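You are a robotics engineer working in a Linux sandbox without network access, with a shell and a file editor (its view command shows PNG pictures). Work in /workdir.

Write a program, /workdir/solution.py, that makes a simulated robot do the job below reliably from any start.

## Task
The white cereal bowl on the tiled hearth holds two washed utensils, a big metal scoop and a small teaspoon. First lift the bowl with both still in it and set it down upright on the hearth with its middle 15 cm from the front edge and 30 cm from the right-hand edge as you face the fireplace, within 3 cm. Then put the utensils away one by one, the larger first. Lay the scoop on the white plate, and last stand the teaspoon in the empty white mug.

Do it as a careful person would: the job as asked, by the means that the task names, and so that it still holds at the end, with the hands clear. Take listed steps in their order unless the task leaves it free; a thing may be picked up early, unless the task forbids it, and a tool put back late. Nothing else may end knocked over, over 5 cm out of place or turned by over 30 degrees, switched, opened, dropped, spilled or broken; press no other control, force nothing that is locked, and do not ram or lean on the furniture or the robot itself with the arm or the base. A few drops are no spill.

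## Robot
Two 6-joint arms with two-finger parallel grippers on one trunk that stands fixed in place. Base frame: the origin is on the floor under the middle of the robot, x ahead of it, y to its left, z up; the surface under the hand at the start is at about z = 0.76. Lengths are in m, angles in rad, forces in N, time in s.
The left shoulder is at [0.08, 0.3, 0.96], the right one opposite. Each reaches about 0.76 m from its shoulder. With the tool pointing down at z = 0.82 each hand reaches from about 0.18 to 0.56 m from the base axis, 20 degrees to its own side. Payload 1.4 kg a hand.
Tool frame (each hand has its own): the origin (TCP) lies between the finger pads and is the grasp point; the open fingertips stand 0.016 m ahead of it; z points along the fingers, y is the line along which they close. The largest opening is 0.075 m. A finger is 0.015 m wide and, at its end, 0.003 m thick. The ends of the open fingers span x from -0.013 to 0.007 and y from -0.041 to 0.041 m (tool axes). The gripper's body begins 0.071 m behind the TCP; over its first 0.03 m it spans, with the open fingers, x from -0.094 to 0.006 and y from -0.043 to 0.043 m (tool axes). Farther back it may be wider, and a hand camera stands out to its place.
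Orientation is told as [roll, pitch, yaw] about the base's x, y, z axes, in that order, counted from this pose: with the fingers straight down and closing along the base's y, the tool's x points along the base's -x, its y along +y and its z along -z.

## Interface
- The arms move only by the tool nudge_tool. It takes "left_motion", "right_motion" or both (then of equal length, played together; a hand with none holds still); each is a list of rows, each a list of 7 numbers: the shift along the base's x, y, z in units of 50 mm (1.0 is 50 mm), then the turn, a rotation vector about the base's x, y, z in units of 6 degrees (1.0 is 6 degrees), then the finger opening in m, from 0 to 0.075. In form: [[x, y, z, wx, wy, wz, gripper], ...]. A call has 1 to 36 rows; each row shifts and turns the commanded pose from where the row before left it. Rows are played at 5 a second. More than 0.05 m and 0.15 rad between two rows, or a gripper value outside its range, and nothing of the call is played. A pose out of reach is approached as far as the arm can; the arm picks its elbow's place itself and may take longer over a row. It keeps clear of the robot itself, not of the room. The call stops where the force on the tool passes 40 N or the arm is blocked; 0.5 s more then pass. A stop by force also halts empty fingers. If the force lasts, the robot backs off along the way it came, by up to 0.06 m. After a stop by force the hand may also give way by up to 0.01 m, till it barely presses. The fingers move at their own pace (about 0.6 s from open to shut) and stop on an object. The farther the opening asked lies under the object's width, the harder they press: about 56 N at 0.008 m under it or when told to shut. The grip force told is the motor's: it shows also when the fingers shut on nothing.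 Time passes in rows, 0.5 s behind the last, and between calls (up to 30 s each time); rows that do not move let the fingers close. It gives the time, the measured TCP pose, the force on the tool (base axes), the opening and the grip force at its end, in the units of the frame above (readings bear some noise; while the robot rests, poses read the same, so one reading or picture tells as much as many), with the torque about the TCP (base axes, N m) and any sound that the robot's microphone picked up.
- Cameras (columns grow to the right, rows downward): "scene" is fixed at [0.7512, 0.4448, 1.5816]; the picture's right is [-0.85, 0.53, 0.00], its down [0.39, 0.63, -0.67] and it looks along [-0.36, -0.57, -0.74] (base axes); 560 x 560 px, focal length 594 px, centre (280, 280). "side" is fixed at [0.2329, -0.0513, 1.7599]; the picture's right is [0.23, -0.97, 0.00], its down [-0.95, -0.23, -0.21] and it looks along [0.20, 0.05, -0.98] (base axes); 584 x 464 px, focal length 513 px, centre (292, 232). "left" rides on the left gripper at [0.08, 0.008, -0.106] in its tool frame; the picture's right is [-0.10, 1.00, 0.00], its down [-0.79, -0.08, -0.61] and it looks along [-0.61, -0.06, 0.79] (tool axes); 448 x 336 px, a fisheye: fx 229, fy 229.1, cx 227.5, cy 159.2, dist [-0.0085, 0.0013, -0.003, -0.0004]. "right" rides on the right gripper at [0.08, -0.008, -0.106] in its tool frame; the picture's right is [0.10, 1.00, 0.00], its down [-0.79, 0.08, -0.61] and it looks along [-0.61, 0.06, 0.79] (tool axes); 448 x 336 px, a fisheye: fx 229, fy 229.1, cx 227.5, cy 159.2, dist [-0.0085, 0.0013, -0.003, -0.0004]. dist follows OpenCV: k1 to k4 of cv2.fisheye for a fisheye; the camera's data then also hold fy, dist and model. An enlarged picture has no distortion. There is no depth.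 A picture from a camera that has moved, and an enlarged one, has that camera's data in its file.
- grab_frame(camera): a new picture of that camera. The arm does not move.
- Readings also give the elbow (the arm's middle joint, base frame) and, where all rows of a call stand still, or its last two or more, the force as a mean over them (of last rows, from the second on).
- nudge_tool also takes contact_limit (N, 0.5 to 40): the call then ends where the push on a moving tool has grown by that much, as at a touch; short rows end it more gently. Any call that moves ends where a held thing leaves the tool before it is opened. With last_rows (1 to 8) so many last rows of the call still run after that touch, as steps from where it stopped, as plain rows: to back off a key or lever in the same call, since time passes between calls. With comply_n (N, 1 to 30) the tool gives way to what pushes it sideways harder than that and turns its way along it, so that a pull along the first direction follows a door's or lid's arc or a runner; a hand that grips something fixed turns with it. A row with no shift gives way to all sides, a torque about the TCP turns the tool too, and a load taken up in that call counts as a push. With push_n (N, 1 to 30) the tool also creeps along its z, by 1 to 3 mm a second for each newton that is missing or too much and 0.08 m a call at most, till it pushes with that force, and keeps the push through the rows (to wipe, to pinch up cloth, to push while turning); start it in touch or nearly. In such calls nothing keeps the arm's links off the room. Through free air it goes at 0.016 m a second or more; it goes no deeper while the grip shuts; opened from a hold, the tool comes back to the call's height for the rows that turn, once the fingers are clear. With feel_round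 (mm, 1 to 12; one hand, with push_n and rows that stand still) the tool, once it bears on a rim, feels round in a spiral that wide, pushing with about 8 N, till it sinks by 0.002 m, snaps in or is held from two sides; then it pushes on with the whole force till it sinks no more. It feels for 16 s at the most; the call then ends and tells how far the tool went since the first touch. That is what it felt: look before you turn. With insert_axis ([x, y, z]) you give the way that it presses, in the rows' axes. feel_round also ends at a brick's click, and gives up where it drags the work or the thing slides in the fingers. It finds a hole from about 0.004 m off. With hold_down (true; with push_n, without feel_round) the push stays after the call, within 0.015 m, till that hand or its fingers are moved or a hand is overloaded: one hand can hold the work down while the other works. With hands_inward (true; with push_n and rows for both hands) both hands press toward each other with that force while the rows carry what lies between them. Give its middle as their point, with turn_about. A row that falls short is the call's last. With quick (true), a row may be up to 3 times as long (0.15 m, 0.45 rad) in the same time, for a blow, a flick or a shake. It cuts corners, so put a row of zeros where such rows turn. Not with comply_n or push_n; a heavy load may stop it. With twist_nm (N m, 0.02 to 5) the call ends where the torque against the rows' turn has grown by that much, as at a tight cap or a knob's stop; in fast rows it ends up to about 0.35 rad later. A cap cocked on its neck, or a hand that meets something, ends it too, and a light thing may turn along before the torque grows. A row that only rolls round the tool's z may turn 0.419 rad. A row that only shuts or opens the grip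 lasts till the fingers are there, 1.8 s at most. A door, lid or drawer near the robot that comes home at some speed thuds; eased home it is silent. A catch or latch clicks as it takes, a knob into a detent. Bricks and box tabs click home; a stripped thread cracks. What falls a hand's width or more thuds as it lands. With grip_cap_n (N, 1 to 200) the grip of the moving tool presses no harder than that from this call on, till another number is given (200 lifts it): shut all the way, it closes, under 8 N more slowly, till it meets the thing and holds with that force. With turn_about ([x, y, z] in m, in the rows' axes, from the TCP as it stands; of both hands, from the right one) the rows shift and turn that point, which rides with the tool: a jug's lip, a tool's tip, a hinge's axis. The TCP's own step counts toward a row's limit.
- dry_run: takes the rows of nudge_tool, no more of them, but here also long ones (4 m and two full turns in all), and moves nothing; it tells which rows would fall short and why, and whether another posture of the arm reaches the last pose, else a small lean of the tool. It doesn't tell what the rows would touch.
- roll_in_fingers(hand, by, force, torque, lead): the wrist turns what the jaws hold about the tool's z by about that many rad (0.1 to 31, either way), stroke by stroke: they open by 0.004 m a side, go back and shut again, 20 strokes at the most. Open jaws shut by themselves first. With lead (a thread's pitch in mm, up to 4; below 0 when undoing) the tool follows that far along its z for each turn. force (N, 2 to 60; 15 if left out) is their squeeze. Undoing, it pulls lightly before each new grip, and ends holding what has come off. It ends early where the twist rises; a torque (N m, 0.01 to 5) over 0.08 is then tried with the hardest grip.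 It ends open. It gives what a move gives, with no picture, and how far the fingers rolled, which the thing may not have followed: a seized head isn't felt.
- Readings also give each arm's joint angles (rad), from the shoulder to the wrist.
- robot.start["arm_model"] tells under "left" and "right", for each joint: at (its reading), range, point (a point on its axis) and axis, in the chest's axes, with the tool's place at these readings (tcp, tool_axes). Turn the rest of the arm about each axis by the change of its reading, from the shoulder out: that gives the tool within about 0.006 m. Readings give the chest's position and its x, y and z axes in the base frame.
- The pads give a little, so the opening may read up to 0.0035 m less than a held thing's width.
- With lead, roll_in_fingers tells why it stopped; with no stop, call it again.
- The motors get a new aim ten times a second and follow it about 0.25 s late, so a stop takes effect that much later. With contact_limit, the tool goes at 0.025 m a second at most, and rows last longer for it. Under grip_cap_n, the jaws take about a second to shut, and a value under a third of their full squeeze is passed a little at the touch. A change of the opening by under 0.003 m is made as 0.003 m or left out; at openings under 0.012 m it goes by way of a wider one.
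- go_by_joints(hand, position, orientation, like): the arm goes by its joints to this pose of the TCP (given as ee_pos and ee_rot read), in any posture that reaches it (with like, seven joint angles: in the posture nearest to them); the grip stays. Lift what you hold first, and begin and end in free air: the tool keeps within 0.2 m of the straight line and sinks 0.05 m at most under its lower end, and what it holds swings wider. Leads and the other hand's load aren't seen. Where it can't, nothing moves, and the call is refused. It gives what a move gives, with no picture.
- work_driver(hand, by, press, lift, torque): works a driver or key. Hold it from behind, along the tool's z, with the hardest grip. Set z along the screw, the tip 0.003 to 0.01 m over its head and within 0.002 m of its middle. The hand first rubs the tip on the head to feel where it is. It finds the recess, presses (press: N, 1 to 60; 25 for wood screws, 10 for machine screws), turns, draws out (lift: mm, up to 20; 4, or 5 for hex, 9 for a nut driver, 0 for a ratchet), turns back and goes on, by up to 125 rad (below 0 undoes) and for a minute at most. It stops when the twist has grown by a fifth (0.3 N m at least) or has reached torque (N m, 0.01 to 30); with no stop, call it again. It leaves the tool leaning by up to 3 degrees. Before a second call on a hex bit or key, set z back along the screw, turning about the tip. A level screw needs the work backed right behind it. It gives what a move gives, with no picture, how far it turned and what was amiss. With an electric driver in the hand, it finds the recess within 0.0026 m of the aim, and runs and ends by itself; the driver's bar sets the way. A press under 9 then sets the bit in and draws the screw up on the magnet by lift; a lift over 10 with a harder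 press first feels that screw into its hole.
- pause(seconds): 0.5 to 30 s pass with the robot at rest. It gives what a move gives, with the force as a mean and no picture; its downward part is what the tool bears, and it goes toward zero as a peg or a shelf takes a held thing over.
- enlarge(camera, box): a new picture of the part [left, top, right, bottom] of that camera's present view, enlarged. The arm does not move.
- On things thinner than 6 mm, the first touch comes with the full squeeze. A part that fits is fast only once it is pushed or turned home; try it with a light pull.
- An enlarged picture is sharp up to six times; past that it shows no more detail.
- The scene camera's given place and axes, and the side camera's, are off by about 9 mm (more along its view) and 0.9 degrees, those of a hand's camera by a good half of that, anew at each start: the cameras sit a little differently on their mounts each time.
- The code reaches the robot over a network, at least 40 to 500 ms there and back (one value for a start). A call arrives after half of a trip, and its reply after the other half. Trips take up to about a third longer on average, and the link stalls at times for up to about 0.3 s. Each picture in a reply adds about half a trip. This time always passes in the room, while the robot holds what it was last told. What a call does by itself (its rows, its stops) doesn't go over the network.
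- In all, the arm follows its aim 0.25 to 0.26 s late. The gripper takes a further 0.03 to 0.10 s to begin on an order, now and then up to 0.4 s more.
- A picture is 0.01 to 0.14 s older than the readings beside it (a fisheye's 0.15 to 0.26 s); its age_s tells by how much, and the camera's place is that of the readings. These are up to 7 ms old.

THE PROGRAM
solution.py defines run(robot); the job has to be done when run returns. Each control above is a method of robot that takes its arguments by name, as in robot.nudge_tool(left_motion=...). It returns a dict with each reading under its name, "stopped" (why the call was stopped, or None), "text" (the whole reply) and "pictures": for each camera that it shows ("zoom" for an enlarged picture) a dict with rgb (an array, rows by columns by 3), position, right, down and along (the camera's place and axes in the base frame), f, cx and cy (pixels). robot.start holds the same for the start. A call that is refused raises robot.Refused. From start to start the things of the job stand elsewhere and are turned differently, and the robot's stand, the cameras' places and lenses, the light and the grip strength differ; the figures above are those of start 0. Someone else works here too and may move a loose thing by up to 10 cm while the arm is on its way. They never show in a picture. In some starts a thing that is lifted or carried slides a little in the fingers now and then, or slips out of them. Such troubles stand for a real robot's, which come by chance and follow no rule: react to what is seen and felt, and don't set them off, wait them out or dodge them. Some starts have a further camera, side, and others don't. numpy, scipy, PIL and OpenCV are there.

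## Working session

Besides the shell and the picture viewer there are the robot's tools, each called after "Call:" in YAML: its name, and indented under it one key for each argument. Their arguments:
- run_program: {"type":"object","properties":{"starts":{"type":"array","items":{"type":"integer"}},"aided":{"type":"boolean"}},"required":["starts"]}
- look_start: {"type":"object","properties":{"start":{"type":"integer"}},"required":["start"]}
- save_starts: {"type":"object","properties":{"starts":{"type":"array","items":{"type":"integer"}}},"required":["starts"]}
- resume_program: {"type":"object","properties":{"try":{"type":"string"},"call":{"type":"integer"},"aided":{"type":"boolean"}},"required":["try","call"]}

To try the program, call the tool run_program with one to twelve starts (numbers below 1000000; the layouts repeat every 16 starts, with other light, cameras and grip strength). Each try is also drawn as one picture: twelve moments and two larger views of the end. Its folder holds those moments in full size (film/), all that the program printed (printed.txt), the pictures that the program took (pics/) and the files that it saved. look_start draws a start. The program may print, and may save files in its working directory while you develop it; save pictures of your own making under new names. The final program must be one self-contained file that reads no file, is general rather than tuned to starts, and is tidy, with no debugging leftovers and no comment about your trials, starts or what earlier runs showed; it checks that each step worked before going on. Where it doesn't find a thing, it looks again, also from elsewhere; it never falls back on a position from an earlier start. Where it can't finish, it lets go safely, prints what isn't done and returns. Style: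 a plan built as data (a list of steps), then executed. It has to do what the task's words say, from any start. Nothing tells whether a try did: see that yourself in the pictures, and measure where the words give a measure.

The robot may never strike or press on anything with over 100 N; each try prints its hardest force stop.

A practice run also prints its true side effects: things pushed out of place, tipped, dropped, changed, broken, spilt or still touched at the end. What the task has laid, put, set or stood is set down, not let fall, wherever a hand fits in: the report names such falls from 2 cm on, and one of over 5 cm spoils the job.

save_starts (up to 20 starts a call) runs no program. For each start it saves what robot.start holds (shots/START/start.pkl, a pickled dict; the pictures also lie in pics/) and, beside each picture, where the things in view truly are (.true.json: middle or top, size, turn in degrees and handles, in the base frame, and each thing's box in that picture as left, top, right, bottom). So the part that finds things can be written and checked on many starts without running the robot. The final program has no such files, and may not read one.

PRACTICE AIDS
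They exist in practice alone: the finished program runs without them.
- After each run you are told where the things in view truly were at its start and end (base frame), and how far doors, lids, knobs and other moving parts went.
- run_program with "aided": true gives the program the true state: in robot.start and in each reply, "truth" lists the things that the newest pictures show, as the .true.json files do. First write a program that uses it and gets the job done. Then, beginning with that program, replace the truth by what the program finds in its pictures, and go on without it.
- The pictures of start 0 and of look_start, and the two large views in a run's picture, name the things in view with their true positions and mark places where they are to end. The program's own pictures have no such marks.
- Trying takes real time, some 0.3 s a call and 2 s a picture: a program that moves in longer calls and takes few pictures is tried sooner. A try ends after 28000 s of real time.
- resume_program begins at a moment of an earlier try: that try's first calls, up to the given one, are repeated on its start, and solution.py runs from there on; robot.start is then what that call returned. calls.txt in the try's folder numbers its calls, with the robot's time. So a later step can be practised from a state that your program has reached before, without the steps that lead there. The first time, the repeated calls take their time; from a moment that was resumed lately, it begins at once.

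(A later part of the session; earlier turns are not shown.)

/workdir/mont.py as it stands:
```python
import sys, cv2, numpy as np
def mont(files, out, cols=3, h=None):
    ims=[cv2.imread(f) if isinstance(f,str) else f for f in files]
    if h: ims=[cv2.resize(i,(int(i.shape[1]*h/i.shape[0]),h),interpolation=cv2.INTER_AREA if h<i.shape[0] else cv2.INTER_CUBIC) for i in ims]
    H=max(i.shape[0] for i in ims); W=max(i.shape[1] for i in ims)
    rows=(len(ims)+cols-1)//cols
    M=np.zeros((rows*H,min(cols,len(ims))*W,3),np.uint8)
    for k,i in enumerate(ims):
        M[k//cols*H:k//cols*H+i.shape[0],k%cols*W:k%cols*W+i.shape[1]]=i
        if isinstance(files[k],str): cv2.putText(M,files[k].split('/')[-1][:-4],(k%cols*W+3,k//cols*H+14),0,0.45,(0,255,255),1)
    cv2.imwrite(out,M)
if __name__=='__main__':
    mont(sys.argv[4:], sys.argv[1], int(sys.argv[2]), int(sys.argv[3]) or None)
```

View /workdir/v/a.png

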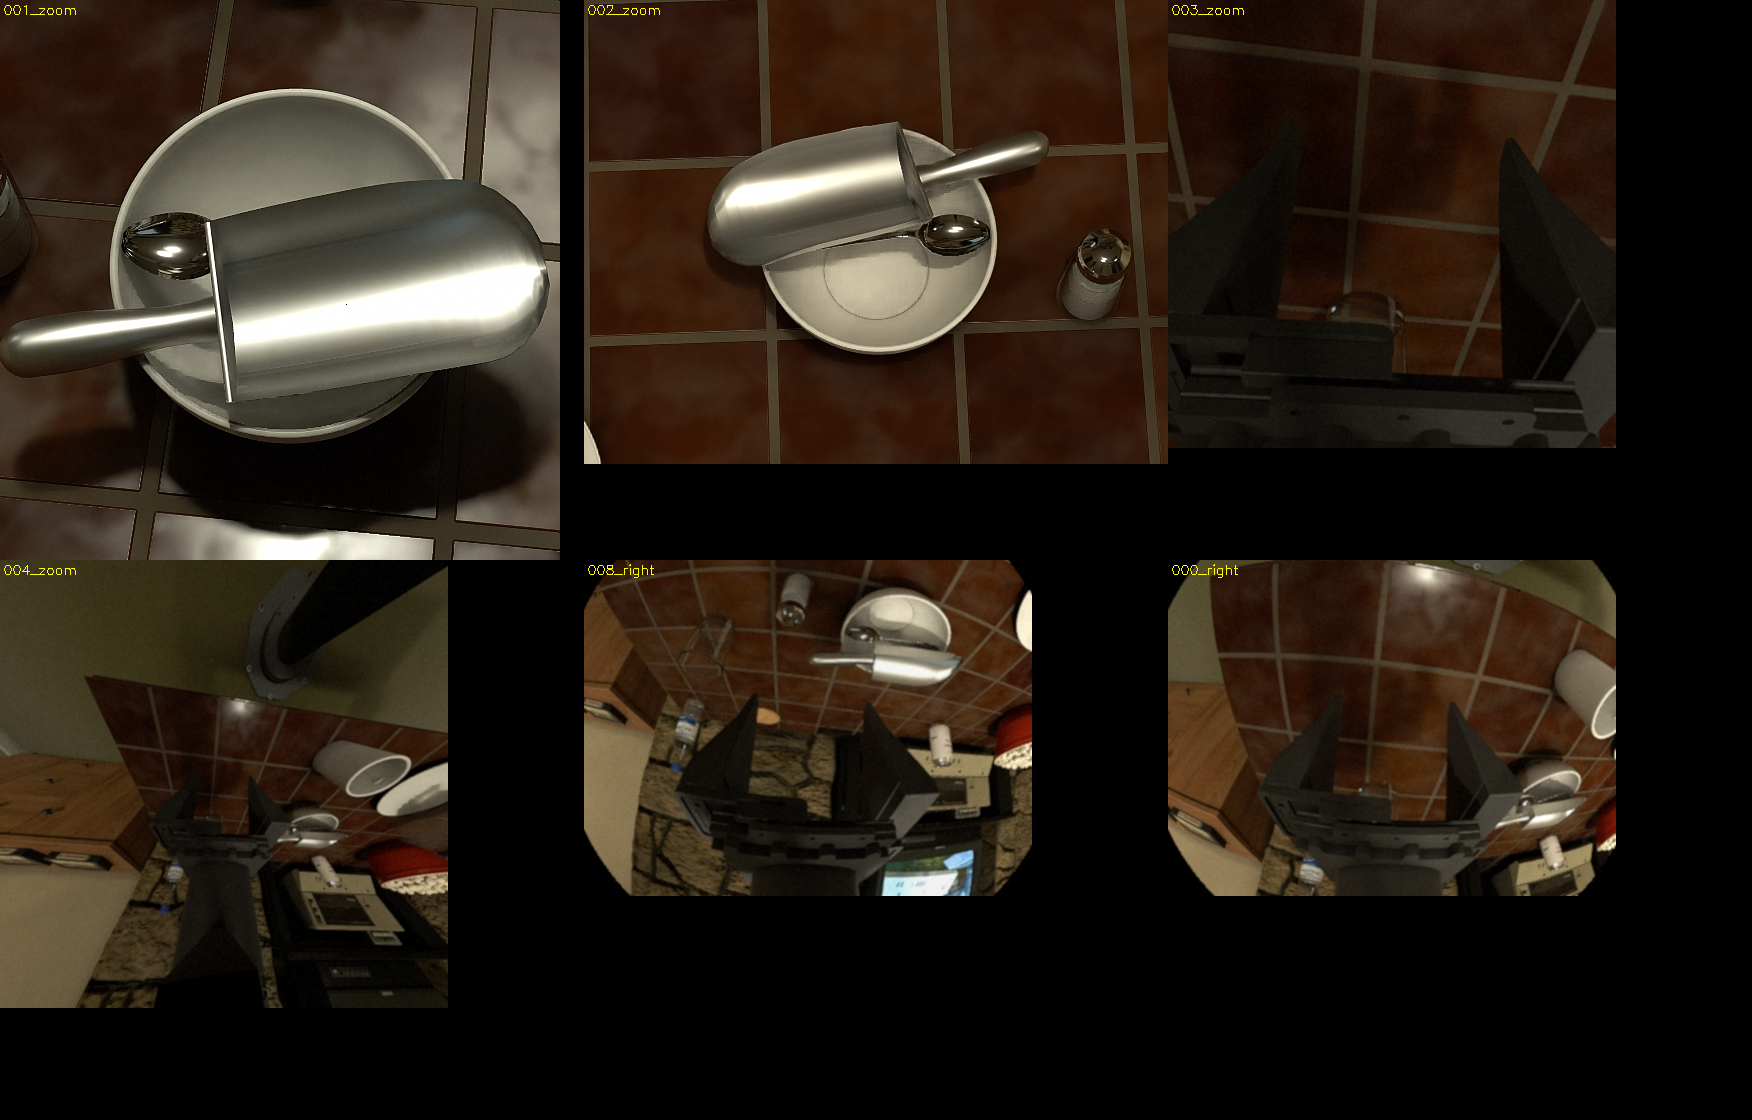

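```bash
cd /workdir; cat > dev.py <<'EOF'
import pickle, json, glob, numpy as np, cv2, os
def shot(s): return pickle.load(open(f'/workdir/shots/{s}/start.pkl','rb'))
def truth(s):
    T={}
    for f in glob.glob(f'/workdir/shots/{s}/pics/000_*.true.json'):
        for t in json.load(open(f))['things']: T[t['name']]=t
    return T
def hearth_true(T):
    t=T['hearth front strip']; a=np.radians(t['yaw']+90)
    u=np.array([np.cos(a),np.sin(a)]); v=np.array([-u[1],u[0]])
    o=np.array(t['top'][:2])-0.145*u-0.95*v
    return o,a
def loadpic(path):
    path=path[:-4] if path.endswith('.png') else path
    d=json.load(open(path+'.json'))
    for k in ('position','right','down','along','dist'):
        if k in d: d[k]=np.array(d[k])
    d['rgb']=cv2.imread(path+'.png')[...,::-1].copy()
    return d
def proj(p,X):
    c=(X-p['position'])@np.array([p['right'],p['down'],p['along']]).T
    if 'dist' in p:
        r=np.hypot(c[...,0],c[...,1])+1e-12; th=np.arctan2(r,c[...,2]); k=p['dist']
        td=th*(1+k[0]*th**2+k[1]*th**4+k[2]*th**6+k[3]*th**8)
        return np.stack([p['cx']+p['f']*td*c[...,0]/r,p['cy']+p['fy']*td*c[...,1]/r],-1)
    z=np.maximum(c[...,2],1e-3)
    return np.stack([p['cx']+p['f']*c[...,0]/z,p['cy']+p['f']*c[...,1]/z],-1)
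EOF
python3 -c "
from dev import *
from mont import mont
ims=[]
for s,cam in [(10,'side'),(3,'side'),(9,'side'),(8,'side'),(8,'scene'),(8,'right')]:
    d=shot(s); o,a=hearth_true(truth(s)); p=d['pictures'][cam]
    u=np.array([np.cos(a),np.sin(a)]); v=np.array([-u[1],u[0]])
    V,U=np.meshgrid(np.arange(1.1,-0.1,-0.002),np.arange(0.8,-0.1,-0.002))
    X=np.dstack([o[0]+U*u[0]+V*v[0],o[1]+U*u[1]+V*v[1],0*U+0.76])
    m=proj(p,X).astype(np.float32)
    im=cv2.remap(p['rgb'],m[...,0],m[...,1],cv2.INTER_LINEAR)[...,::-1].copy()
    im=np.clip(255*(im/255.)**0.7,0,255).astype(np.uint8)
    cv2.line(im,(550,0),(550,400),(0,255,0),1); cv2.line(im,(0,400),(550,400),(0,255,0),1)
    ims.append(im)
mont(ims,'v/a.png',3)
"
python3 -c "
from dev import *
for s in list(range(16,32))+[1000,54321,777777,999999]:
    d=shot(s); T=truth(s); print(s,s%16,list(d['pictures']),d['pictures']['scene']['position'],T['cereal bowl']['centre'],T['mug']['centre'],T['mug']['yaw'],T['side plate']['centre'])
"
```

```text
16 0 ['scene', 'right', 'left', 'side'] [ 0.9184 -0.1539  1.6178] [0.66, -0.076, 0.794] [0.404, -0.06, 0.807] -5.0 [0.493, 0.152, 0.77]
17 1 ['scene', 'right', 'left', 'side'] [0.9135 0.2648 1.6676] [0.66, 0.088, 0.794] [0.399, 0.035, 0.807] 134.0 [0.448, 0.282, 0.77]
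18 2 ['scene', 'right', 'left', 'side'] [ 0.9122 -0.4469  1.4434] [0.578, -0.02, 0.794] [0.382, -0.032, 0.807] 75.0 [0.43, 0.258, 0.77]
19 3 ['scene', 'right', 'left', 'side'] [ 1.1301 -0.69    1.6833] [0.744, 0.362, 0.794] [0.491, 0.135, 0.807] -167.0 [0.518, 0.419, 0.77]
20 4 ['scene', 'right', 'left', 'side'] [ 0.5607 -0.6577  1.4639] [0.71, 0.137, 0.794] [0.469, 0.233, 0.807] 94.0 [0.533, 0.449, 0.77]
21 5 ['scene', 'right', 'left', 'side'] [0.9198 0.0864 1.6203] [0.604, -0.02, 0.794] [0.411, -0.077, 0.807] -133.0 [0.509, 0.205, 0.77]
22 6 ['scene', 'right', 'left', 'side'] [ 0.9465 -0.276   1.6307] [0.71, -0.03, 0.794] [0.451, -0.147, 0.807] 177.0 [0.556, 0.211, 0.77]
23 7 ['scene', 'right', 'left', 'side'] [ 0.9431 -0.4827  1.4695] [0.66, -0.082, 0.794] [0.489, -0.095, 0.807] 97.0 [0.419, 0.161, 0.77]
24 8 ['scene', 'right', 'left', 'side'] [0.9307 0.4871 1.5609] [0.709, 0.03, 0.794] [0.335, 0.068, 0.807] 127.0 [0.46, 0.301, 0.77]
25 9 ['scene', 'right', 'left', 'side'] [0.7565 0.7078 1.4519] [0.718, -0.07, 0.794] [0.401, -0.011, 0.807] -65.0 [0.524, 0.219, 0.77]
26 10 ['scene', 'right', 'left', 'side'] [ 0.7712 -0.5333  2.02  ] [0.687, 0.447, 0.794] [0.45, 0.199, 0.807] -143.0 [0.461, 0.503, 0.77]
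27 11 ['scene', 'right', 'left', 'side'] [ 0.7196 -0.4115  1.6704] [0.698, 0.03, 0.794] [0.405, 0.011, 0.807] -62.0 [0.454, 0.301, 0.77]
28 12 ['scene', 'right', 'left', 'side'] [ 0.8838 -0.2053  1.5305] [0.54, -0.07, 0.794] [0.288, -0.116, 0.807] 106.0 [0.478, 0.18, 0.77]
29 13 ['scene', 'right', 'left', 'side'] [0.2268 0.5278 1.7058] [0.61, 0.013, 0.794] [0.38, -0.065, 0.807] -135.0 [0.402, 0.298, 0.77]
30 14 ['scene', 'right', 'left', 'side'] [ 0.8491 -0.245   1.6417] [0.66, 0.015, 0.794] [0.41, -0.01, 0.807] -48.0 [0.425, 0.187, 0.77]
31 15 ['scene', 'right', 'left', 'side'] [ 0.9141 -0.3428  1.5786] [0.669, 0.03, 0.794] [0.403, 0.008, 0.807] -97.0 [0.539, 0.282, 0.77]
1000 8 ['scene', 'right', 'left', 'side'] [ 0.8821 -0.3405  1.6077] [0.709, 0.03, 0.794] [0.335, 0.068, 0.807] 127.0 [0.46, 0.301, 0.77]
54321 1 ['scene', 'right', 'left', 'side'] [0.9391 0.1563 1.6716] [0.66, 0.088, 0.794] [0.399, 0.035, 0.807] 134.0 [0.448, 0.282, 0.77]
777777 1 ['scene', 'right', 'left', 'side'] [ 0.959  -0.3975  1.5077] [0.66, 0.088, 0.794] [0.399, 0.035, 0.807] 134.0 [0.448, 0.282, 0.77]
999999 15 ['scene', 'right', 'left', 'side'] [ 0.9815 -0.1924  1.602 ] [0.669, 0.03, 0.794] [0.403, 0.008, 0.807] -97.0 [0.539, 0.282, 0.77]
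```

View /workdir/v/a.png

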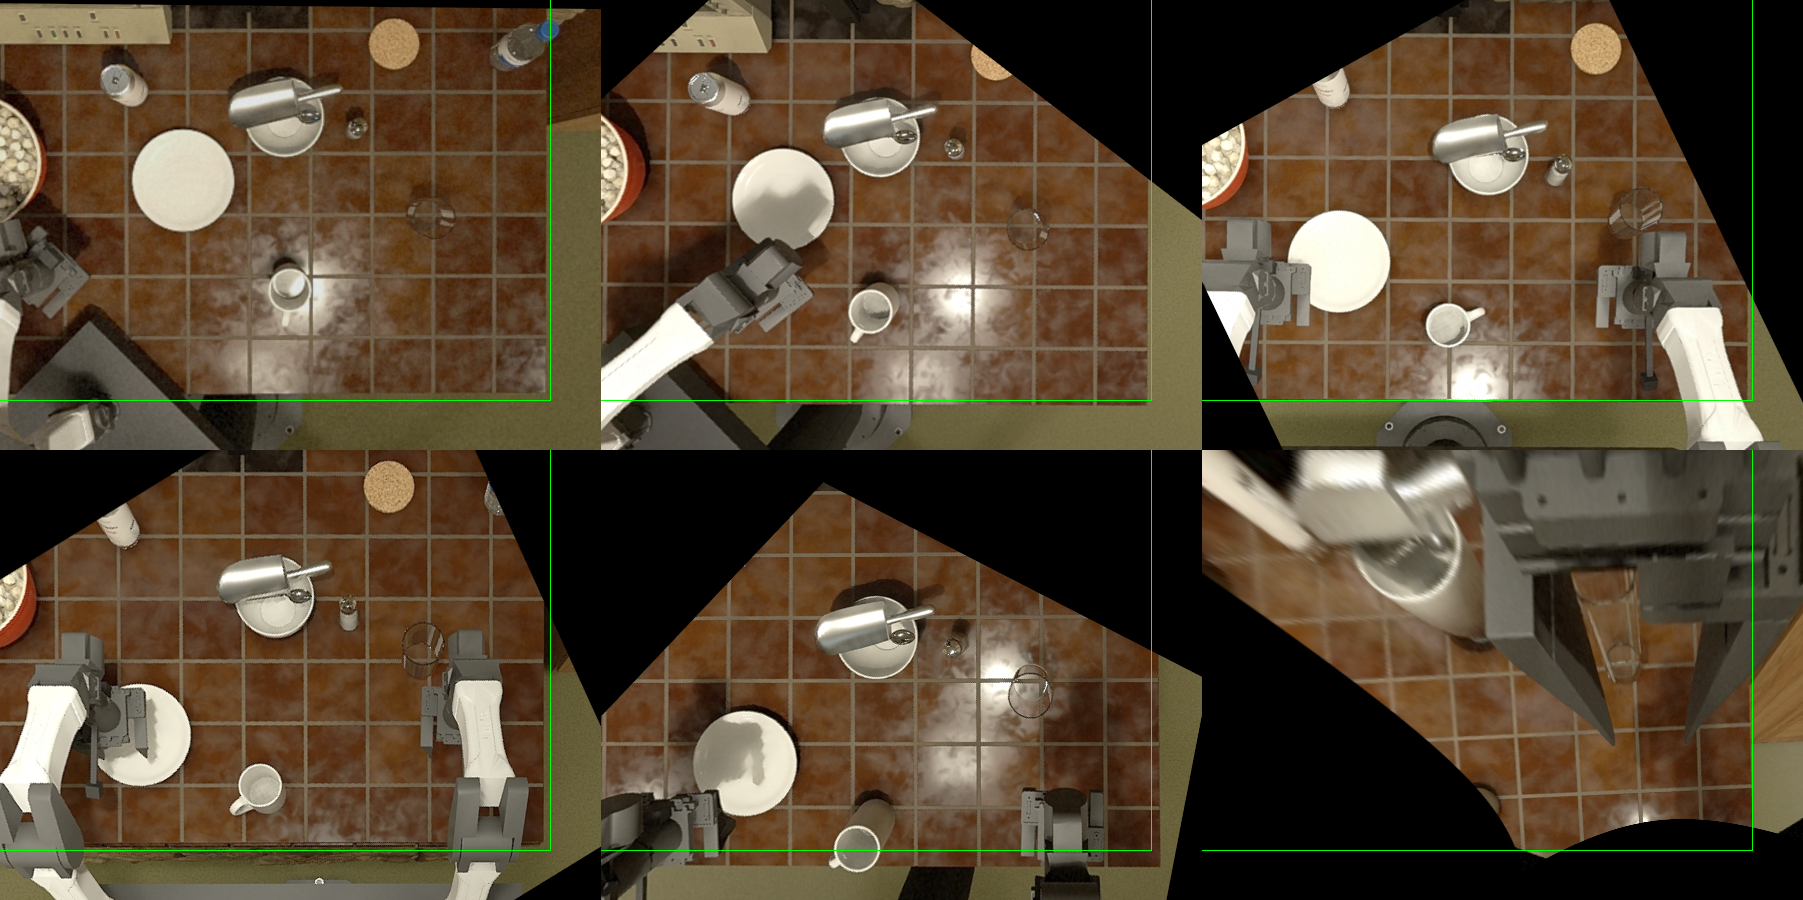

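```bash
mkdir -p /workdir/src; cd /workdir; cat > src/a_geom.py <<'EOF'
import cv2
import numpy as np
from scipy import ndimage
from scipy.optimize import least_squares
from scipy.spatial.transform import Rotation

# ----------------------------------------------------------------------------- geometry

UP = np.array([0.0, 0.0, 1.0])
DEG = np.pi / 180


def unit(v):
    v = np.asarray(v, float)
    return v / (np.linalg.norm(v, axis=-1, keepdims=True) + 1e-12)


def heading(angle):
    """Level unit vectors for the given angles."""
    angle = np.asarray(angle, float)
    return np.stack([np.cos(angle), np.sin(angle), 0 * angle], -1)


def turn(vector):
    """Rotation matrices of rotation vectors."""
    vector = np.asarray(vector, float)
    return Rotation.from_rotvec(vector.reshape(-1, 3)).as_matrix().reshape(vector.shape + (3,))


def turn_vector(matrix):
    return Rotation.from_matrix(matrix.reshape(-1, 3, 3)).as_rotvec().reshape(matrix.shape[:-1])


def pose(rotation, place):
    """4 x 4 transforms from rotations and places."""
    rotation, place = np.asarray(rotation, float), np.asarray(place, float)
    out = np.zeros(np.broadcast_shapes(rotation.shape[:-2], place.shape[:-1]) + (4, 4))
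    out[..., :3, :3], out[..., :3, 3], out[..., 3, 3] = rotation, place, 1
    return out


def inverse(t):
    back = np.swapaxes(t[..., :3, :3], -1, -2)
    return pose(back, -np.einsum("...ij,...j->...i", back, t[..., :3, 3]))


def carry(t, points):
    """Points (n x 3) under one transform or a stack of them."""
    return points @ np.swapaxes(t[..., :3, :3], -1, -2) + t[..., None, :3, 3]


def shifted(t, shift):
    return pose(t[..., :3, :3], t[..., :3, 3] + shift)


def nudged(t, step):
    """t shifted by step[:3] and turned about its own origin by step[3:], in the room's axes."""
    return pose(turn(step[..., 3:]) @ t[..., :3, :3], t[..., :3, 3] + step[..., :3])


def step_between(a, b):
    """The step for which nudged(a, step) is b."""
    swing = b[..., :3, :3] @ np.swapaxes(a[..., :3, :3], -1, -2)
    return np.concatenate([b[..., :3, 3] - a[..., :3, 3], turn_vector(swing)], -1)


def wrapped(value, period=2 * np.pi):
    return (value + period / 2) % period - period / 2


def peak_offsets(profiles, step):
    """Place (from the middle) and height of the highest peak in each row."""
    rows = np.arange(len(profiles))
    best = profiles[:, 1:-1].argmax(1) + 1
    before, top, after = (profiles[rows, best + k] for k in (-1, 0, 1))
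    fine = np.clip(0.5 * (before - after) / np.minimum(before - 2 * top + after, -1e-9), -0.5, 0.5)
    return (best + fine - (profiles.shape[1] - 1) / 2) * step, top


def lookup(image, pixels):
    """Bilinear samples of an image at pixels (... x 2)."""
    flat = pixels.reshape(-1, 2).astype(np.float32)
    count = len(flat)
    flat = np.pad(flat, ((0, -count % 1024 if count else 1024), (0, 0))).reshape(-1, 1024, 2)
    values = cv2.remap(image, flat, None, cv2.INTER_LINEAR, borderMode=cv2.BORDER_REPLICATE)
    values = values.reshape((-1,) + image.shape[2:])[:count]
    return values.reshape(pixels.shape[:-1] + image.shape[2:])


# ----------------------------------------------------------------------------- pictures

class View:
    """A picture with its lens and its camera's pose (x right, y down, z along the view)."""

    def __init__(self, picture):
        self.rgb = np.asarray(picture["rgb"], np.float32)
        axes = np.array([picture["right"], picture["down"], picture["along"]], float).T
        self.told = pose(Rotation.from_matrix(axes).as_matrix(), picture["position"])
        self.pose = self.told
        self.focal = np.array([picture["f"], picture.get("fy", picture["f"])], float)
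        self.centre = np.array([picture["cx"], picture["cy"]], float) - 0.5
        self.fisheye = picture.get("dist") if picture.get("model") == "fisheye" else None
        self.size = np.array(self.rgb.shape[1::-1])
        self.log = np.log(cv2.GaussianBlur(self.rgb, (0, 0), 0.6) + 10)
        self.red = np.ascontiguousarray(self.log[..., 0] - self.log[..., 1])

    @property
    def place(self):
        return self.pose[:3, 3]

    def pixels(self, points, at=None):
        """Where points of the room show in the picture."""
        at = self.pose if at is None else at
        local = (points - at[:3, 3]) @ at[:3, :3]
        if self.fisheye is None:
            return self.centre + self.focal * local[..., :2] / np.maximum(local[..., 2:], 1e-4)
        aside = np.linalg.norm(local[..., :2], axis=-1, keepdims=True) + 1e-12
        angle = np.minimum(np.arctan2(aside, local[..., 2:]), 1.4)
        bent = angle * np.polyval(np.r_[self.fisheye[::-1], 1], angle ** 2)
        return self.centre + self.focal * bent * local[..., :2] / aside

    def rays(self, pixels):
        """Directions in the room in which pixels look."""
        flat = (pixels - self.centre) / self.focal
        if self.fisheye is not None:
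            bent = np.linalg.norm(flat, axis=-1, keepdims=True) + 1e-12
            angle = bent
            for _ in range(4):
                angle = bent / np.polyval(np.r_[self.fisheye[::-1], 1], angle ** 2)
            flat = flat / bent * np.tan(np.minimum(angle, 1.5))
        return unit(np.concatenate([flat, np.ones_like(flat[..., :1])], -1)) @ self.pose[:3, :3].T

    def inside(self, pixels, margin=2):
        ok = np.all((pixels >= margin) & (pixels <= self.size - 1 - margin), -1)
        if self.fisheye is not None:
            ok &= np.linalg.norm((pixels - self.centre) / self.focal, axis=-1) < 0.98
        return ok

    def shows(self, points):
        return self.inside(self.pixels(points))

    def sample(self, image, points):
        return lookup(image, self.pixels(points))


def onto_level(origin, directions, height):
    """Where rays meet a level plane."""
    reach = (height - origin[..., 2:]) / np.minimum(directions[..., 2:], -1e-3)
    return origin + directions * reach


def level_grid(middle, half, cell, height):
    """A square raster of points on a level plane; rows go along x, columns along y."""
    steps = np.arange(-half, half + cell / 2, cell)
    x, y = np.meshgrid(middle[0] + steps, middle[1] + steps, indexing="ij")
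    return np.stack([x, y, np.full_like(x, height)], -1)

EOF
cat > src/b_tiles.py <<'EOF'

# ----------------------------------------------------------------------------- the tiled hearth

TILE = 0.124
GROUT = 0.007


def grout_evidence(view, frame, half, cell=0.002):
    """How much each place of a raster on the hearth looks like a joint that runs along y, or along x."""
    points = carry(frame, level_grid((0, 0), half, cell, 0))
    pixels = view.pixels(points)
    seen = view.inside(pixels)
    pale = -lookup(view.red, pixels)
    maps = []
    for axis in (0, 1):
        smooth = ndimage.gaussian_filter(pale, np.roll([0.0015, 0.005], axis) / cell)
        gap = int(round(1.2 * GROUT / cell))
        ridge = smooth - np.maximum(np.roll(smooth, gap, axis), np.roll(smooth, -gap, axis))
        maps.append((np.clip(ridge - 0.03, 0, 0.12) / 0.12 * seen).astype(np.float32))
    return maps


def guess_tiles(view, middle):
    """A frame on a crossing of the joints near middle, with its axes along them, as the view places it."""
    half, cell = 0.4, 0.002
    weight = np.maximum(*grout_evidence(view, pose(np.eye(3), middle), half, cell))
    places = np.argwhere(weight > 0.3) * cell - half
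    angles = np.arange(0, 180) * DEG
    waves = np.exp(2j * np.pi / TILE * (places @ heading(angles)[:, :2].T)).sum(0)
    best = np.argmax(np.abs(waves[:90]) + np.abs(waves[90:]))
    phases = np.angle(waves[[best, best + 90]]) * TILE / (2 * np.pi)
    axes = turn(angles[best] * UP)
    return pose(axes, middle + axes[:, :2] @ phases)


def joint_samples(view, tiles, reach):
    """Points on the joints that the view shows sharply enough, with the directions across them."""
    foot = carry(inverse(tiles), view.place[None])[0]
    lines = np.arange(-int(reach / TILE) - 1, int(reach / TILE) + 2)
    along = (lines[:, None] + np.linspace(0.14, 0.86, 6)).ravel()
    a, b = (g.ravel() for g in np.meshgrid(lines, along))
    cells = np.r_[np.c_[a, b], np.c_[b, a]] + np.round(foot[:2] / TILE)
    points = carry(tiles, np.c_[cells * TILE, np.zeros(len(cells))])
    across = np.repeat(tiles[:3, :2].T, len(a), 0)
    width = np.linalg.norm(view.pixels(points + GROUT * across) - view.pixels(points), axis=1)
    keep = view.shows(points) & (width > 1.0) & (np.linalg.norm(points - view.place, axis=1) < reach)
    return points[keep], across[keep]


def fit_to_tiles(view, tiles, start, spread, ranges=(0.024, 0.012, 0.006, 0.004)):
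    """Camera pose that lays the joints on the picture, near start.

    Returns the pose, the number of joint pieces that agree and the pose's information matrix.
    """
    view.pose = start
    reach = 0.5 + 1.3 * (start[2, 3] - tiles[2, 3])
    prior = np.diag(np.repeat(spread, 3) ** -2.0)
    count, information = 0, prior
    for span in ranges:
        points, across = joint_samples(view, tiles, reach)
        if len(points) < 12:
            return view.pose, 0, prior
        cell, gap = 0.001, int(round(1.2 * GROUT / 0.001))
        offsets = np.arange(-int(span / cell) - gap, int(span / cell) + gap + 1) * cell
        lengthwise = np.cross(UP, across)[:, None, None] * np.linspace(-0.008, 0.008, 5)[:, None]
        patch = points[:, None, None] + across[:, None, None] * offsets[:, None, None] + lengthwise
        pale = ndimage.gaussian_filter1d(-view.sample(view.red, patch).mean(2), 2.0, axis=1)
        before, after = pale[:, :-2 * gap], pale[:, 2 * gap:]
        shift, _ = peak_offsets(pale[:, gap:-gap] - (before + after) / 2, cell)
        ridge = pale[:, gap:-gap] - np.maximum(before, after)
        strength = ridge[np.arange(len(points)), np.rint(shift / cell + ridge.shape[1] // 2).astype(int)]
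        found = strength > 0.06
        if found.sum() < 12:
            return view.pose, 0, prior
        points, across = points[found], across[found]
        rays = unit(points + across * shift[found, None] - view.place) @ view.pose[:3, :3]
        per_metre = np.linalg.norm(view.pixels(points + 1e-3 * across) - view.pixels(points), axis=1) * 1e3
        noise = np.hypot(0.0004, 0.4 / per_metre)

        def misses(at):
            hits = onto_level(at[:3, 3], rays @ at[:3, :3].T, tiles[2, 3])
            return np.sum((hits - points) * across, 1)

        for scale in span * np.array([0.5, 0.3, 0.2, 0.15]):
            miss = misses(view.pose)
            slopes = np.array([misses(nudged(view.pose, 1e-5 * e)) - miss for e in np.eye(6)]).T / 1e-5
            weight = 1 / (1 + (miss / np.maximum(scale, 1.5 * noise)) ** 2) ** 2 / noise ** 2
            information = slopes.T @ (slopes * weight[:, None]) + prior
            pull = slopes.T @ (weight * miss) + prior @ step_between(start, view.pose)
            view.pose = nudged(view.pose, -np.linalg.solve(information, pull))
        count = int(np.sum(np.abs(misses(view.pose)) < 2 * noise))
    return view.pose, count, information

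EOF
cat > build.py <<'EOF'
import glob,sys
def source(extra=None):
    s=''.join(open(f).read() for f in sorted(glob.glob('/workdir/src/*.py')))
    if extra: s+='\n'+open(extra).read()
    return s
if __name__=='__main__':
    open('/workdir/core.py','w').write(source())
    open('/workdir/solution.py','w').write(source(sys.argv[1] if len(sys.argv)>1 else None))
EOF
python3 build.py; cat > t_grid.py <<'EOF'
from dev import *
import core; from core import *
import time
S=list(range(32))+[1000,54321,777777,999999]
res=[]
for s in S:
    d=shot(s); o,a=hearth_true(truth(s))
    H=pose(turn(a*UP),[o[0],o[1],0.76])
    for cam in ['scene','side']:
        t0=time.time()
        v=View(d['pictures'][cam])
        g=guess_tiles(v,np.array([0.55,0,0.76]))
        P,n,I=fit_to_tiles(v,g,v.told,(0.02,0.03))
        # pose with grid aligned to true hearth: choose nearest
        T=pose(turn((a+np.round((np.arctan2(g[1,0],g[0,0])-a)/(np.pi/2))*np.pi/2)*UP),[0,0,0])
        c=carry(inverse(H),g[:3,3][None])[0]
        ph=wrapped(c[:2]-0.113,TILE)
        T[:3,3]=carry(H,np.array([[c[0]-ph[0],c[1]-ph[1],0]]))[0]
        Q=T@inverse(g)@P
        e=step_between(v.told,Q)
        eh=H[:3,:3].T@e[:3]
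        res.append(np.r_[ph,eh,e[3:]/DEG,n,(Q[2,3]-0.76)/(v.told[2,3]-0.76)])
        if s<8: print(s,cam,n,np.round(ph*1000),np.round(eh*1000,1),np.round(e[3:]/DEG,2),np.round(np.sqrt(np.diag(np.linalg.inv(I)))[:3]*1000,2),round(time.time()-t0,2))
res=np.array(res); np.set_printoptions(precision=4,suppress=True,linewidth=150)
print('mean',res.mean(0)); print('std',res.std(0)); print('max',np.abs(res).max(0)); print('min n',res[:,8].min())
print('phase diff max',np.abs(res[::2,:2]-res[1::2,:2]).max(0))
EOF
python3 t_grid.py
```

```text
0 scene 191 [  6. -13.] [ 5.8 13.8 -0.8] [-0.19  0.63 -0.19] [1.   0.62 0.95] 0.13
0 side 370 [10. -7.] [-6.6  6.1  2.6] [-0.06  0.2   0.18] [0.87 0.68 0.55] 0.13
1 scene 182 [21.  4.] [-13.9   4.3  -4.3] [-0.52  0.46 -0.05] [1.05 0.89 0.77] 0.08
1 side 286 [ -1. -13.] [-4.1  5.7  4. ] [ 0.5  -0.21 -0.38] [0.86 1.19 0.51] 0.09
2 scene 131 [-10.  -4.] [12.6 10.8 11.6] [-0.42 -0.2  -0.16] [1.72 1.54 0.93] 0.08
2 side 282 [ 3. -8.] [-3.8  8.5  9.6] [-0.18 -0.    0.37] [1.08 0.9  0.55] 0.09
3 scene 400 [ 1. -6.] [ 3.3  3.4 16.3] [-0.56  0.22 -0.5 ] [0.47 0.32 0.48] 0.07
3 side 466 [-5. -4.] [ 0.3  4.  13.7] [ 0.38 -0.34  0.37] [0.64 1.   0.34] 0.1
4 scene 259 [  2. -14.] [4.5 6.6 5.9] [ 0.22 -0.04  0.4 ] [0.78 0.31 0.66] 0.07
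4 side 218 [10. -4.] [ 0.6  7.9 -7.4] [-0.31  0.37 -0.53] [2.   1.19 0.4 ] 0.08
5 scene 141 [  1. -11.] [-5.8  8.1 -5.5] [-0.52 -0.08 -1.44] [1.2  1.16 0.84] 0.07
5 side 353 [-12.  -6.] [ 4.2  6.5 -2.2] [ 0.09 -0.4  -0.53] [0.65 0.64 0.44] 0.1
6 scene 263 [-2. -7.] [10.6 20.   3. ] [-0.44 -0.07 -0.81] [0.52 0.25 0.58] 0.07
6 side 188 [-6. -5.] [2.9 5.4 4.5] [-0.    0.01  0.36] [1.91 1.33 0.84] 0.08
7 scene 322 [ 3. -8.] [-2.5  8.5 -4.4] [ 0.31 -0.64  0.87] [0.95 0.39 0.77] 0.1
7 side 134 [  2. -15.] [-2.4  8.1 -5.1] [ 0.35 -0.06  0.56] [2.38 1.62 0.69] 0.07
mean [  0.0018  -0.0066  -0.0004   0.0072   0.0043  -0.0621  -0.0109  -0.0868 299.7917   1.0043]
std [  0.0109   0.0099   0.0065   0.0047   0.0078   0.4219   0.4237   0.4542 106.8626   0.0083]
max [  0.0254   0.027    0.027    0.02     0.0191   0.9964   1.2473   1.4442 563.       1.0216]
min n 115.0
phase diff max [0.0404 0.0261]
```

```bash
cd /workdir; sed -i 's/^TILE = 0.124/TILE = 0.1235/' src/b_tiles.py; cat > src/d_kin.py <<'EOF'

# ----------------------------------------------------------------------------- arm kinematics

FINGERS_DOWN = np.diag([-1.0, 1.0, -1.0])
MOVING = [0, 1, 3, 4, 5, 6]


class Linkage:
    """Kinematics of one arm: a turntable, three pitch joints, a wrist swing and a roll."""

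    def __init__(self, model, chest):
        self.at = np.array(model["at"])[MOVING]
        self.low, self.high = np.array(model["range"])[MOVING].T
        self.points = np.array(model["point"])[MOVING] + chest
        self.axes = unit(np.array(model["axis"])[MOVING])
        rotation = Rotation.from_matrix(np.array(model["tool_axes"]).T).as_matrix()
        self.home = pose(rotation, np.array(model["tcp"]) + chest)
        base, shoulder, elbow, forearm_end, swing, roll = self.points
        wrist = roll + self.axes[5] * ((swing - roll) @ self.axes[5])
        self.base = np.r_[base[:2], shoulder[2]]
        self.offset = np.linalg.norm(shoulder - self.base)
        self.lengths = np.linalg.norm(np.diff([shoulder, elbow, forearm_end, wrist], axis=0), axis=1)
        self.wrist_in_tool = carry(inverse(self.home), wrist[None])[0]
        self.zero, _ = self._angles(self.home)
        moved = [self._angles(self.tool(self.at + 0.01 * e))[0] - self.zero for e in np.eye(6)]
        self.signs = np.sign(np.diag(moved))

    def _angles(self, tool):
        """Joint angles up to sign and zero, and how far the arm is from being stretched."""
        wrist = tool[..., :3, :3] @ self.wrist_in_tool + tool[..., :3, 3] - self.base
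        azimuth = np.arctan2(wrist[..., 1], wrist[..., 0])
        out = heading(azimuth)
        side = np.cross(UP, out)
        along = tool[..., :3, 2]
        hand = np.arctan2(np.sum(along * out, -1), -along[..., 2])
        upper, fore, last = self.lengths
        r = np.sum(wrist * out, -1) - self.offset - last * np.sin(hand)
        h = wrist[..., 2] + last * np.cos(hand)
        span = np.hypot(r, h)
        bend = np.arccos(np.clip((span ** 2 - upper ** 2 - fore ** 2) / (2 * upper * fore), -1, 1))
        lift = np.arctan2(h, r) + np.arctan2(fore * np.sin(bend), upper + fore * np.cos(bend))
        swing = np.arcsin(np.clip(np.sum(along * side, -1), -1, 1))
        hinge = unit(np.cross(side, along))
        roll = np.arctan2(np.sum(hinge * tool[..., :3, 1], -1), np.sum(hinge * tool[..., :3, 0], -1))
        return np.stack([azimuth, lift, bend, hand - lift + bend, swing, roll], -1), upper + fore - span

    def joints(self, tool):
        """Joint angles for tool poses, and their least distance from a limit (below 0: out of reach)."""
        angles, slack = self._angles(tool)
        joints = self.at + self.signs * wrapped(angles - self.zero)
        margin = np.minimum(joints - self.low, self.high - joints).min(-1)
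        return joints, np.minimum(margin, 15 * slack)

    def frames(self, joints):
        """How each link has moved from its place in the model."""
        moved, result = np.eye(4), []
        for k in range(6):
            rotation = turn((joints[..., k, None] - self.at[k]) * self.axes[k])
            moved = moved @ pose(rotation, self.points[k] - rotation @ self.points[k])
            result.append(moved)
        return result

    def tool(self, joints):
        return self.frames(joints)[-1] @ self.home

    def hinges(self, joints):
        """Points and axes of the six joints."""
        frames = np.stack(self.frames(joints), -3)
        axes = np.einsum("...kij,kj->...ki", frames[..., :3, :3], self.axes)
        return np.einsum("...kij,kj->...ki", frames[..., :3, :3], self.points) + frames[..., :3, 3], axes


def read_pose(reply, side):
    rotation = Rotation.from_euler("xyz", reply[side + "_ee_rot"]).as_matrix() @ FINGERS_DOWN
    return pose(rotation, reply[side + "_ee_pos"])


def tool_pose(place, azimuth, lean, roll=0.0):
    """A tool that leans forward from straight down, toward azimuth, and is rolled about its own axis."""
    azimuth, lean, roll = (np.asarray(a, float)[..., None] for a in (azimuth, lean, roll))
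    return pose(turn(azimuth * UP) @ turn(lean * [0, -1, 0]) @ FINGERS_DOWN @ turn(roll * UP), place)

EOF
python3 build.py; cat > t_kin.py <<'EOF'
from dev import *
from core import *
np.set_printoptions(precision=4,suppress=True,linewidth=150)
for s in [0,10]:
  d=shot(s)
  for side in ['left','right']:
    L=Linkage(d['arm_model'][side],np.array(d['chest position']))
    print(side,L.lengths,L.offset,L.wrist_in_tool,L.signs,L.zero)
    q=np.random.uniform([-1,0,0.3,-1.4,0.5,-2],[1,1.5,2.,1.2,2.6,2],(2000,6))
    T=L.tool(q); q2,m=L.joints(T)
    ok=np.abs(q2-q).max(1)<0.03
    print(ok.mean(),np.median(np.abs(q2-q),0), step_between(read_pose(d,side),L.home))
d=shot(2);L=Linkage(d['arm_model']['right'],np.array(d['chest position']))
r={'right_ee_pos':[0.5153,-0.1216,0.9869],'right_ee_rot':[-0.014,-0.504,0.014]}
print(L.joints(read_pose(r,'right')), [0.412, 0.6, 1.044, 1.033, 1.773, 0.354])
for s in range(6):
  d=shot(s)
  for side in ['left','right']:
    print((inverse(read_pose(d,side))@View(d['pictures'][side]).told)[:3].T.ravel())
EOF
python3 t_kin.py
cat > exp1.py <<'EOF'
import pickle
def run(robot):
    s=robot.start; log=[]
    rng=np.random.default_rng(int(abs(s['left_ee_pos'][1]*1e4)))
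    log.append(('start',None,{k:v for k,v in s.items() if k!='pictures'}))
    for side in ['right','left']:
        L=Linkage(s['arm_model'][side],np.array(s['chest position']))
        cmd=read_pose(s,side); sg=1 if side=='left' else -1
        def go(T,grip=0.075,n=None):
            nonlocal cmd
            q0,_=L.joints(cmd); q1,_=L.joints(T)
            n=n or int(max(4,np.abs(q1-q0).max()/0.07,np.linalg.norm(T[:3,3]-cmd[:3,3])/0.025,np.linalg.norm(step_between(cmd,T)[3:])/0.08))
            n=min(n,36)
            f=np.linspace(0,1,n+1)[1:]
            P=L.tool(q0+(q1-q0)*f[:,None]); P[:,2,3]=np.maximum(P[:,2,3],min(cmd[2,3],T[2,3])); P[-1]=T
            rows=[]
            for p in P:
                e=step_between(cmd,p); rows.append([*(e[:3]/0.05),*(e[3:]/(6*DEG)),grip]); cmd=p
            r=robot.nudge_tool(**{side+'_motion':[[float(x) for x in w] for w in rows]})
            if r['stopped']: print('stopped',r['stopped'])
            return r
        home=cmd.copy()
        go(shifted(cmd,[0,0,0.09]))
        k=0
        while k<14:
            az=-sg*rng.uniform(-0.2,0.8); dist=rng.uniform(0.28,0.62)
            T=tool_pose(L.base*[1,1,0]+heading(az)*dist+[0,0,rng.uniform(0.97,1.03)],az+rng.normal()*0.3,rng.uniform(-0.2,0.9),rng.uniform(-1.7,1.7))
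            q,m=L.joints(T)
            if m<0.15 or T[1,3]*sg<-0.1 or T[0,3]<0.35: continue
            if np.linalg.norm(step_between(cmd,T)[3:])>2.6: continue
            k+=1
            r=go(T,grip=[0.075,0.075,0.03,0.0][k%4]); r2=robot.pause(seconds=0.5)
            g=robot.grab_frame(camera=side)
            print(side,np.round(step_between(T,read_pose(r,side))*1000),np.round(step_between(T,read_pose(r2,side))*1000),r2[side+'_mean force'])
            log.append((side,T,{k:v for k,v in r2.items() if k!='pictures'},g['pictures'][side]))
        go(shifted(home,[0,sg*0.1,0.12]))
    pickle.dump(log,open('log.pkl','wb'))
EOF
python3 build.py exp1.py
```

```text
left [0.264  0.2522 0.074 ] 0.020000249998437525 [-0.044   0.0001 -0.1664] [-1. -1.  1. -1.  1.  1.] [ 0.0056  1.1052  1.3856  0.281  -0.0009 -0.0056]
0.999 [0.     0.0002 0.0002 0.0001 0.     0.0001] [-0.0002 -0.0001 -0.0001  0.0001 -0.0006  0.    ]
right [0.2639 0.2522 0.074 ] 0.020000249998437525 [-0.044  -0.     -0.1663] [ 1. -1.  1. -1. -1. -1.] [-0.0038  1.1039  1.3881  0.2842 -0.007   0.0045]
1.0 [0. 0. 0. 0. 0. 0.] [-0.0002  0.      0.0001  0.      0.      0.0007]
left [0.264  0.2522 0.0739] 0.019962464777677134 [-0.044   0.     -0.1663] [-1. -1.  1. -1.  1.  1.] [ 1.0285  1.4652  1.866   0.3944  0.0087 -1.0249]
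1.0 [0.0001 0.0001 0.0001 0.0001 0.0001 0.0002] [ 0.      0.      0.      0.0011 -0.0002  0.0005]
right [0.264  0.2523 0.074 ] 0.020000249998437525 [-0.044   0.     -0.1663] [ 1. -1.  1. -1. -1. -1.] [ 0.0033  1.1028  1.3873  0.292  -0.0076  0.0049]
0.9985 [0.     0.0001 0.0001 0.0001 0.     0.    ] [-0.0001  0.0003 -0.0001 -0.0006 -0.0005 -0.0008]
(array([0.4103, 0.6014, 1.0412, 1.0331, 1.7714, 0.3522]), np.float64(0.5027614649609431)) [0.412, 0.6, 1.044, 1.033, 1.773, 0.354]
[-0.0977  0.9952 -0.0021 -0.7872 -0.0786 -0.6117 -0.6089 -0.0581  0.7911  0.0791  0.007  -0.1061]
[ 0.0978  0.9952 -0.0023 -0.7878  0.076  -0.6112 -0.6081  0.0616  0.7914  0.0796 -0.008  -0.106 ]
[-0.0991  0.9951  0.0003 -0.7868 -0.0782 -0.6123 -0.6093 -0.0609  0.7906  0.0802  0.0071 -0.1062]
[ 0.0966  0.9953  0.0005 -0.7875  0.0768 -0.6115 -0.6087  0.0587  0.7912  0.0796 -0.0076 -0.1061]
[-0.098   0.9952 -0.001  -0.7878 -0.0782 -0.6109 -0.6081 -0.0591  0.7917  0.0786  0.0084 -0.1061]
[ 0.0981  0.9952 -0.0007 -0.7871  0.0772 -0.612  -0.609   0.0606  0.7909  0.077  -0.0077 -0.1028]
[-0.0984  0.9951  0.001  -0.7876 -0.0773 -0.6113 -0.6083 -0.0609  0.7914  0.0789  0.0077 -0.1063]
[ 0.0966  0.9953 -0.0008 -0.7877  0.076  -0.6113 -0.6084  0.0597  0.7914  0.0793 -0.0082 -0.1059]
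[-0.0979  0.9952 -0.0006 -0.7864 -0.0777 -0.6128 -0.6099 -0.0595  0.7903  0.0796  0.0087 -0.1061]
[ 0.0984  0.9951 -0.0006 -0.7859  0.0774 -0.6135 -0.6105  0.0608  0.7897  0.0795 -0.0076 -0.106 ]
[-0.0967  0.9953 -0.0003 -0.7885 -0.0768 -0.6102 -0.6073 -0.0587  0.7923  0.0793  0.0074 -0.1062]
[ 0.0978  0.9952 -0.0004 -0.7869  0.0771 -0.6122 -0.6093  0.0602  0.7907  0.0799 -0.0076 -0.1059]
```

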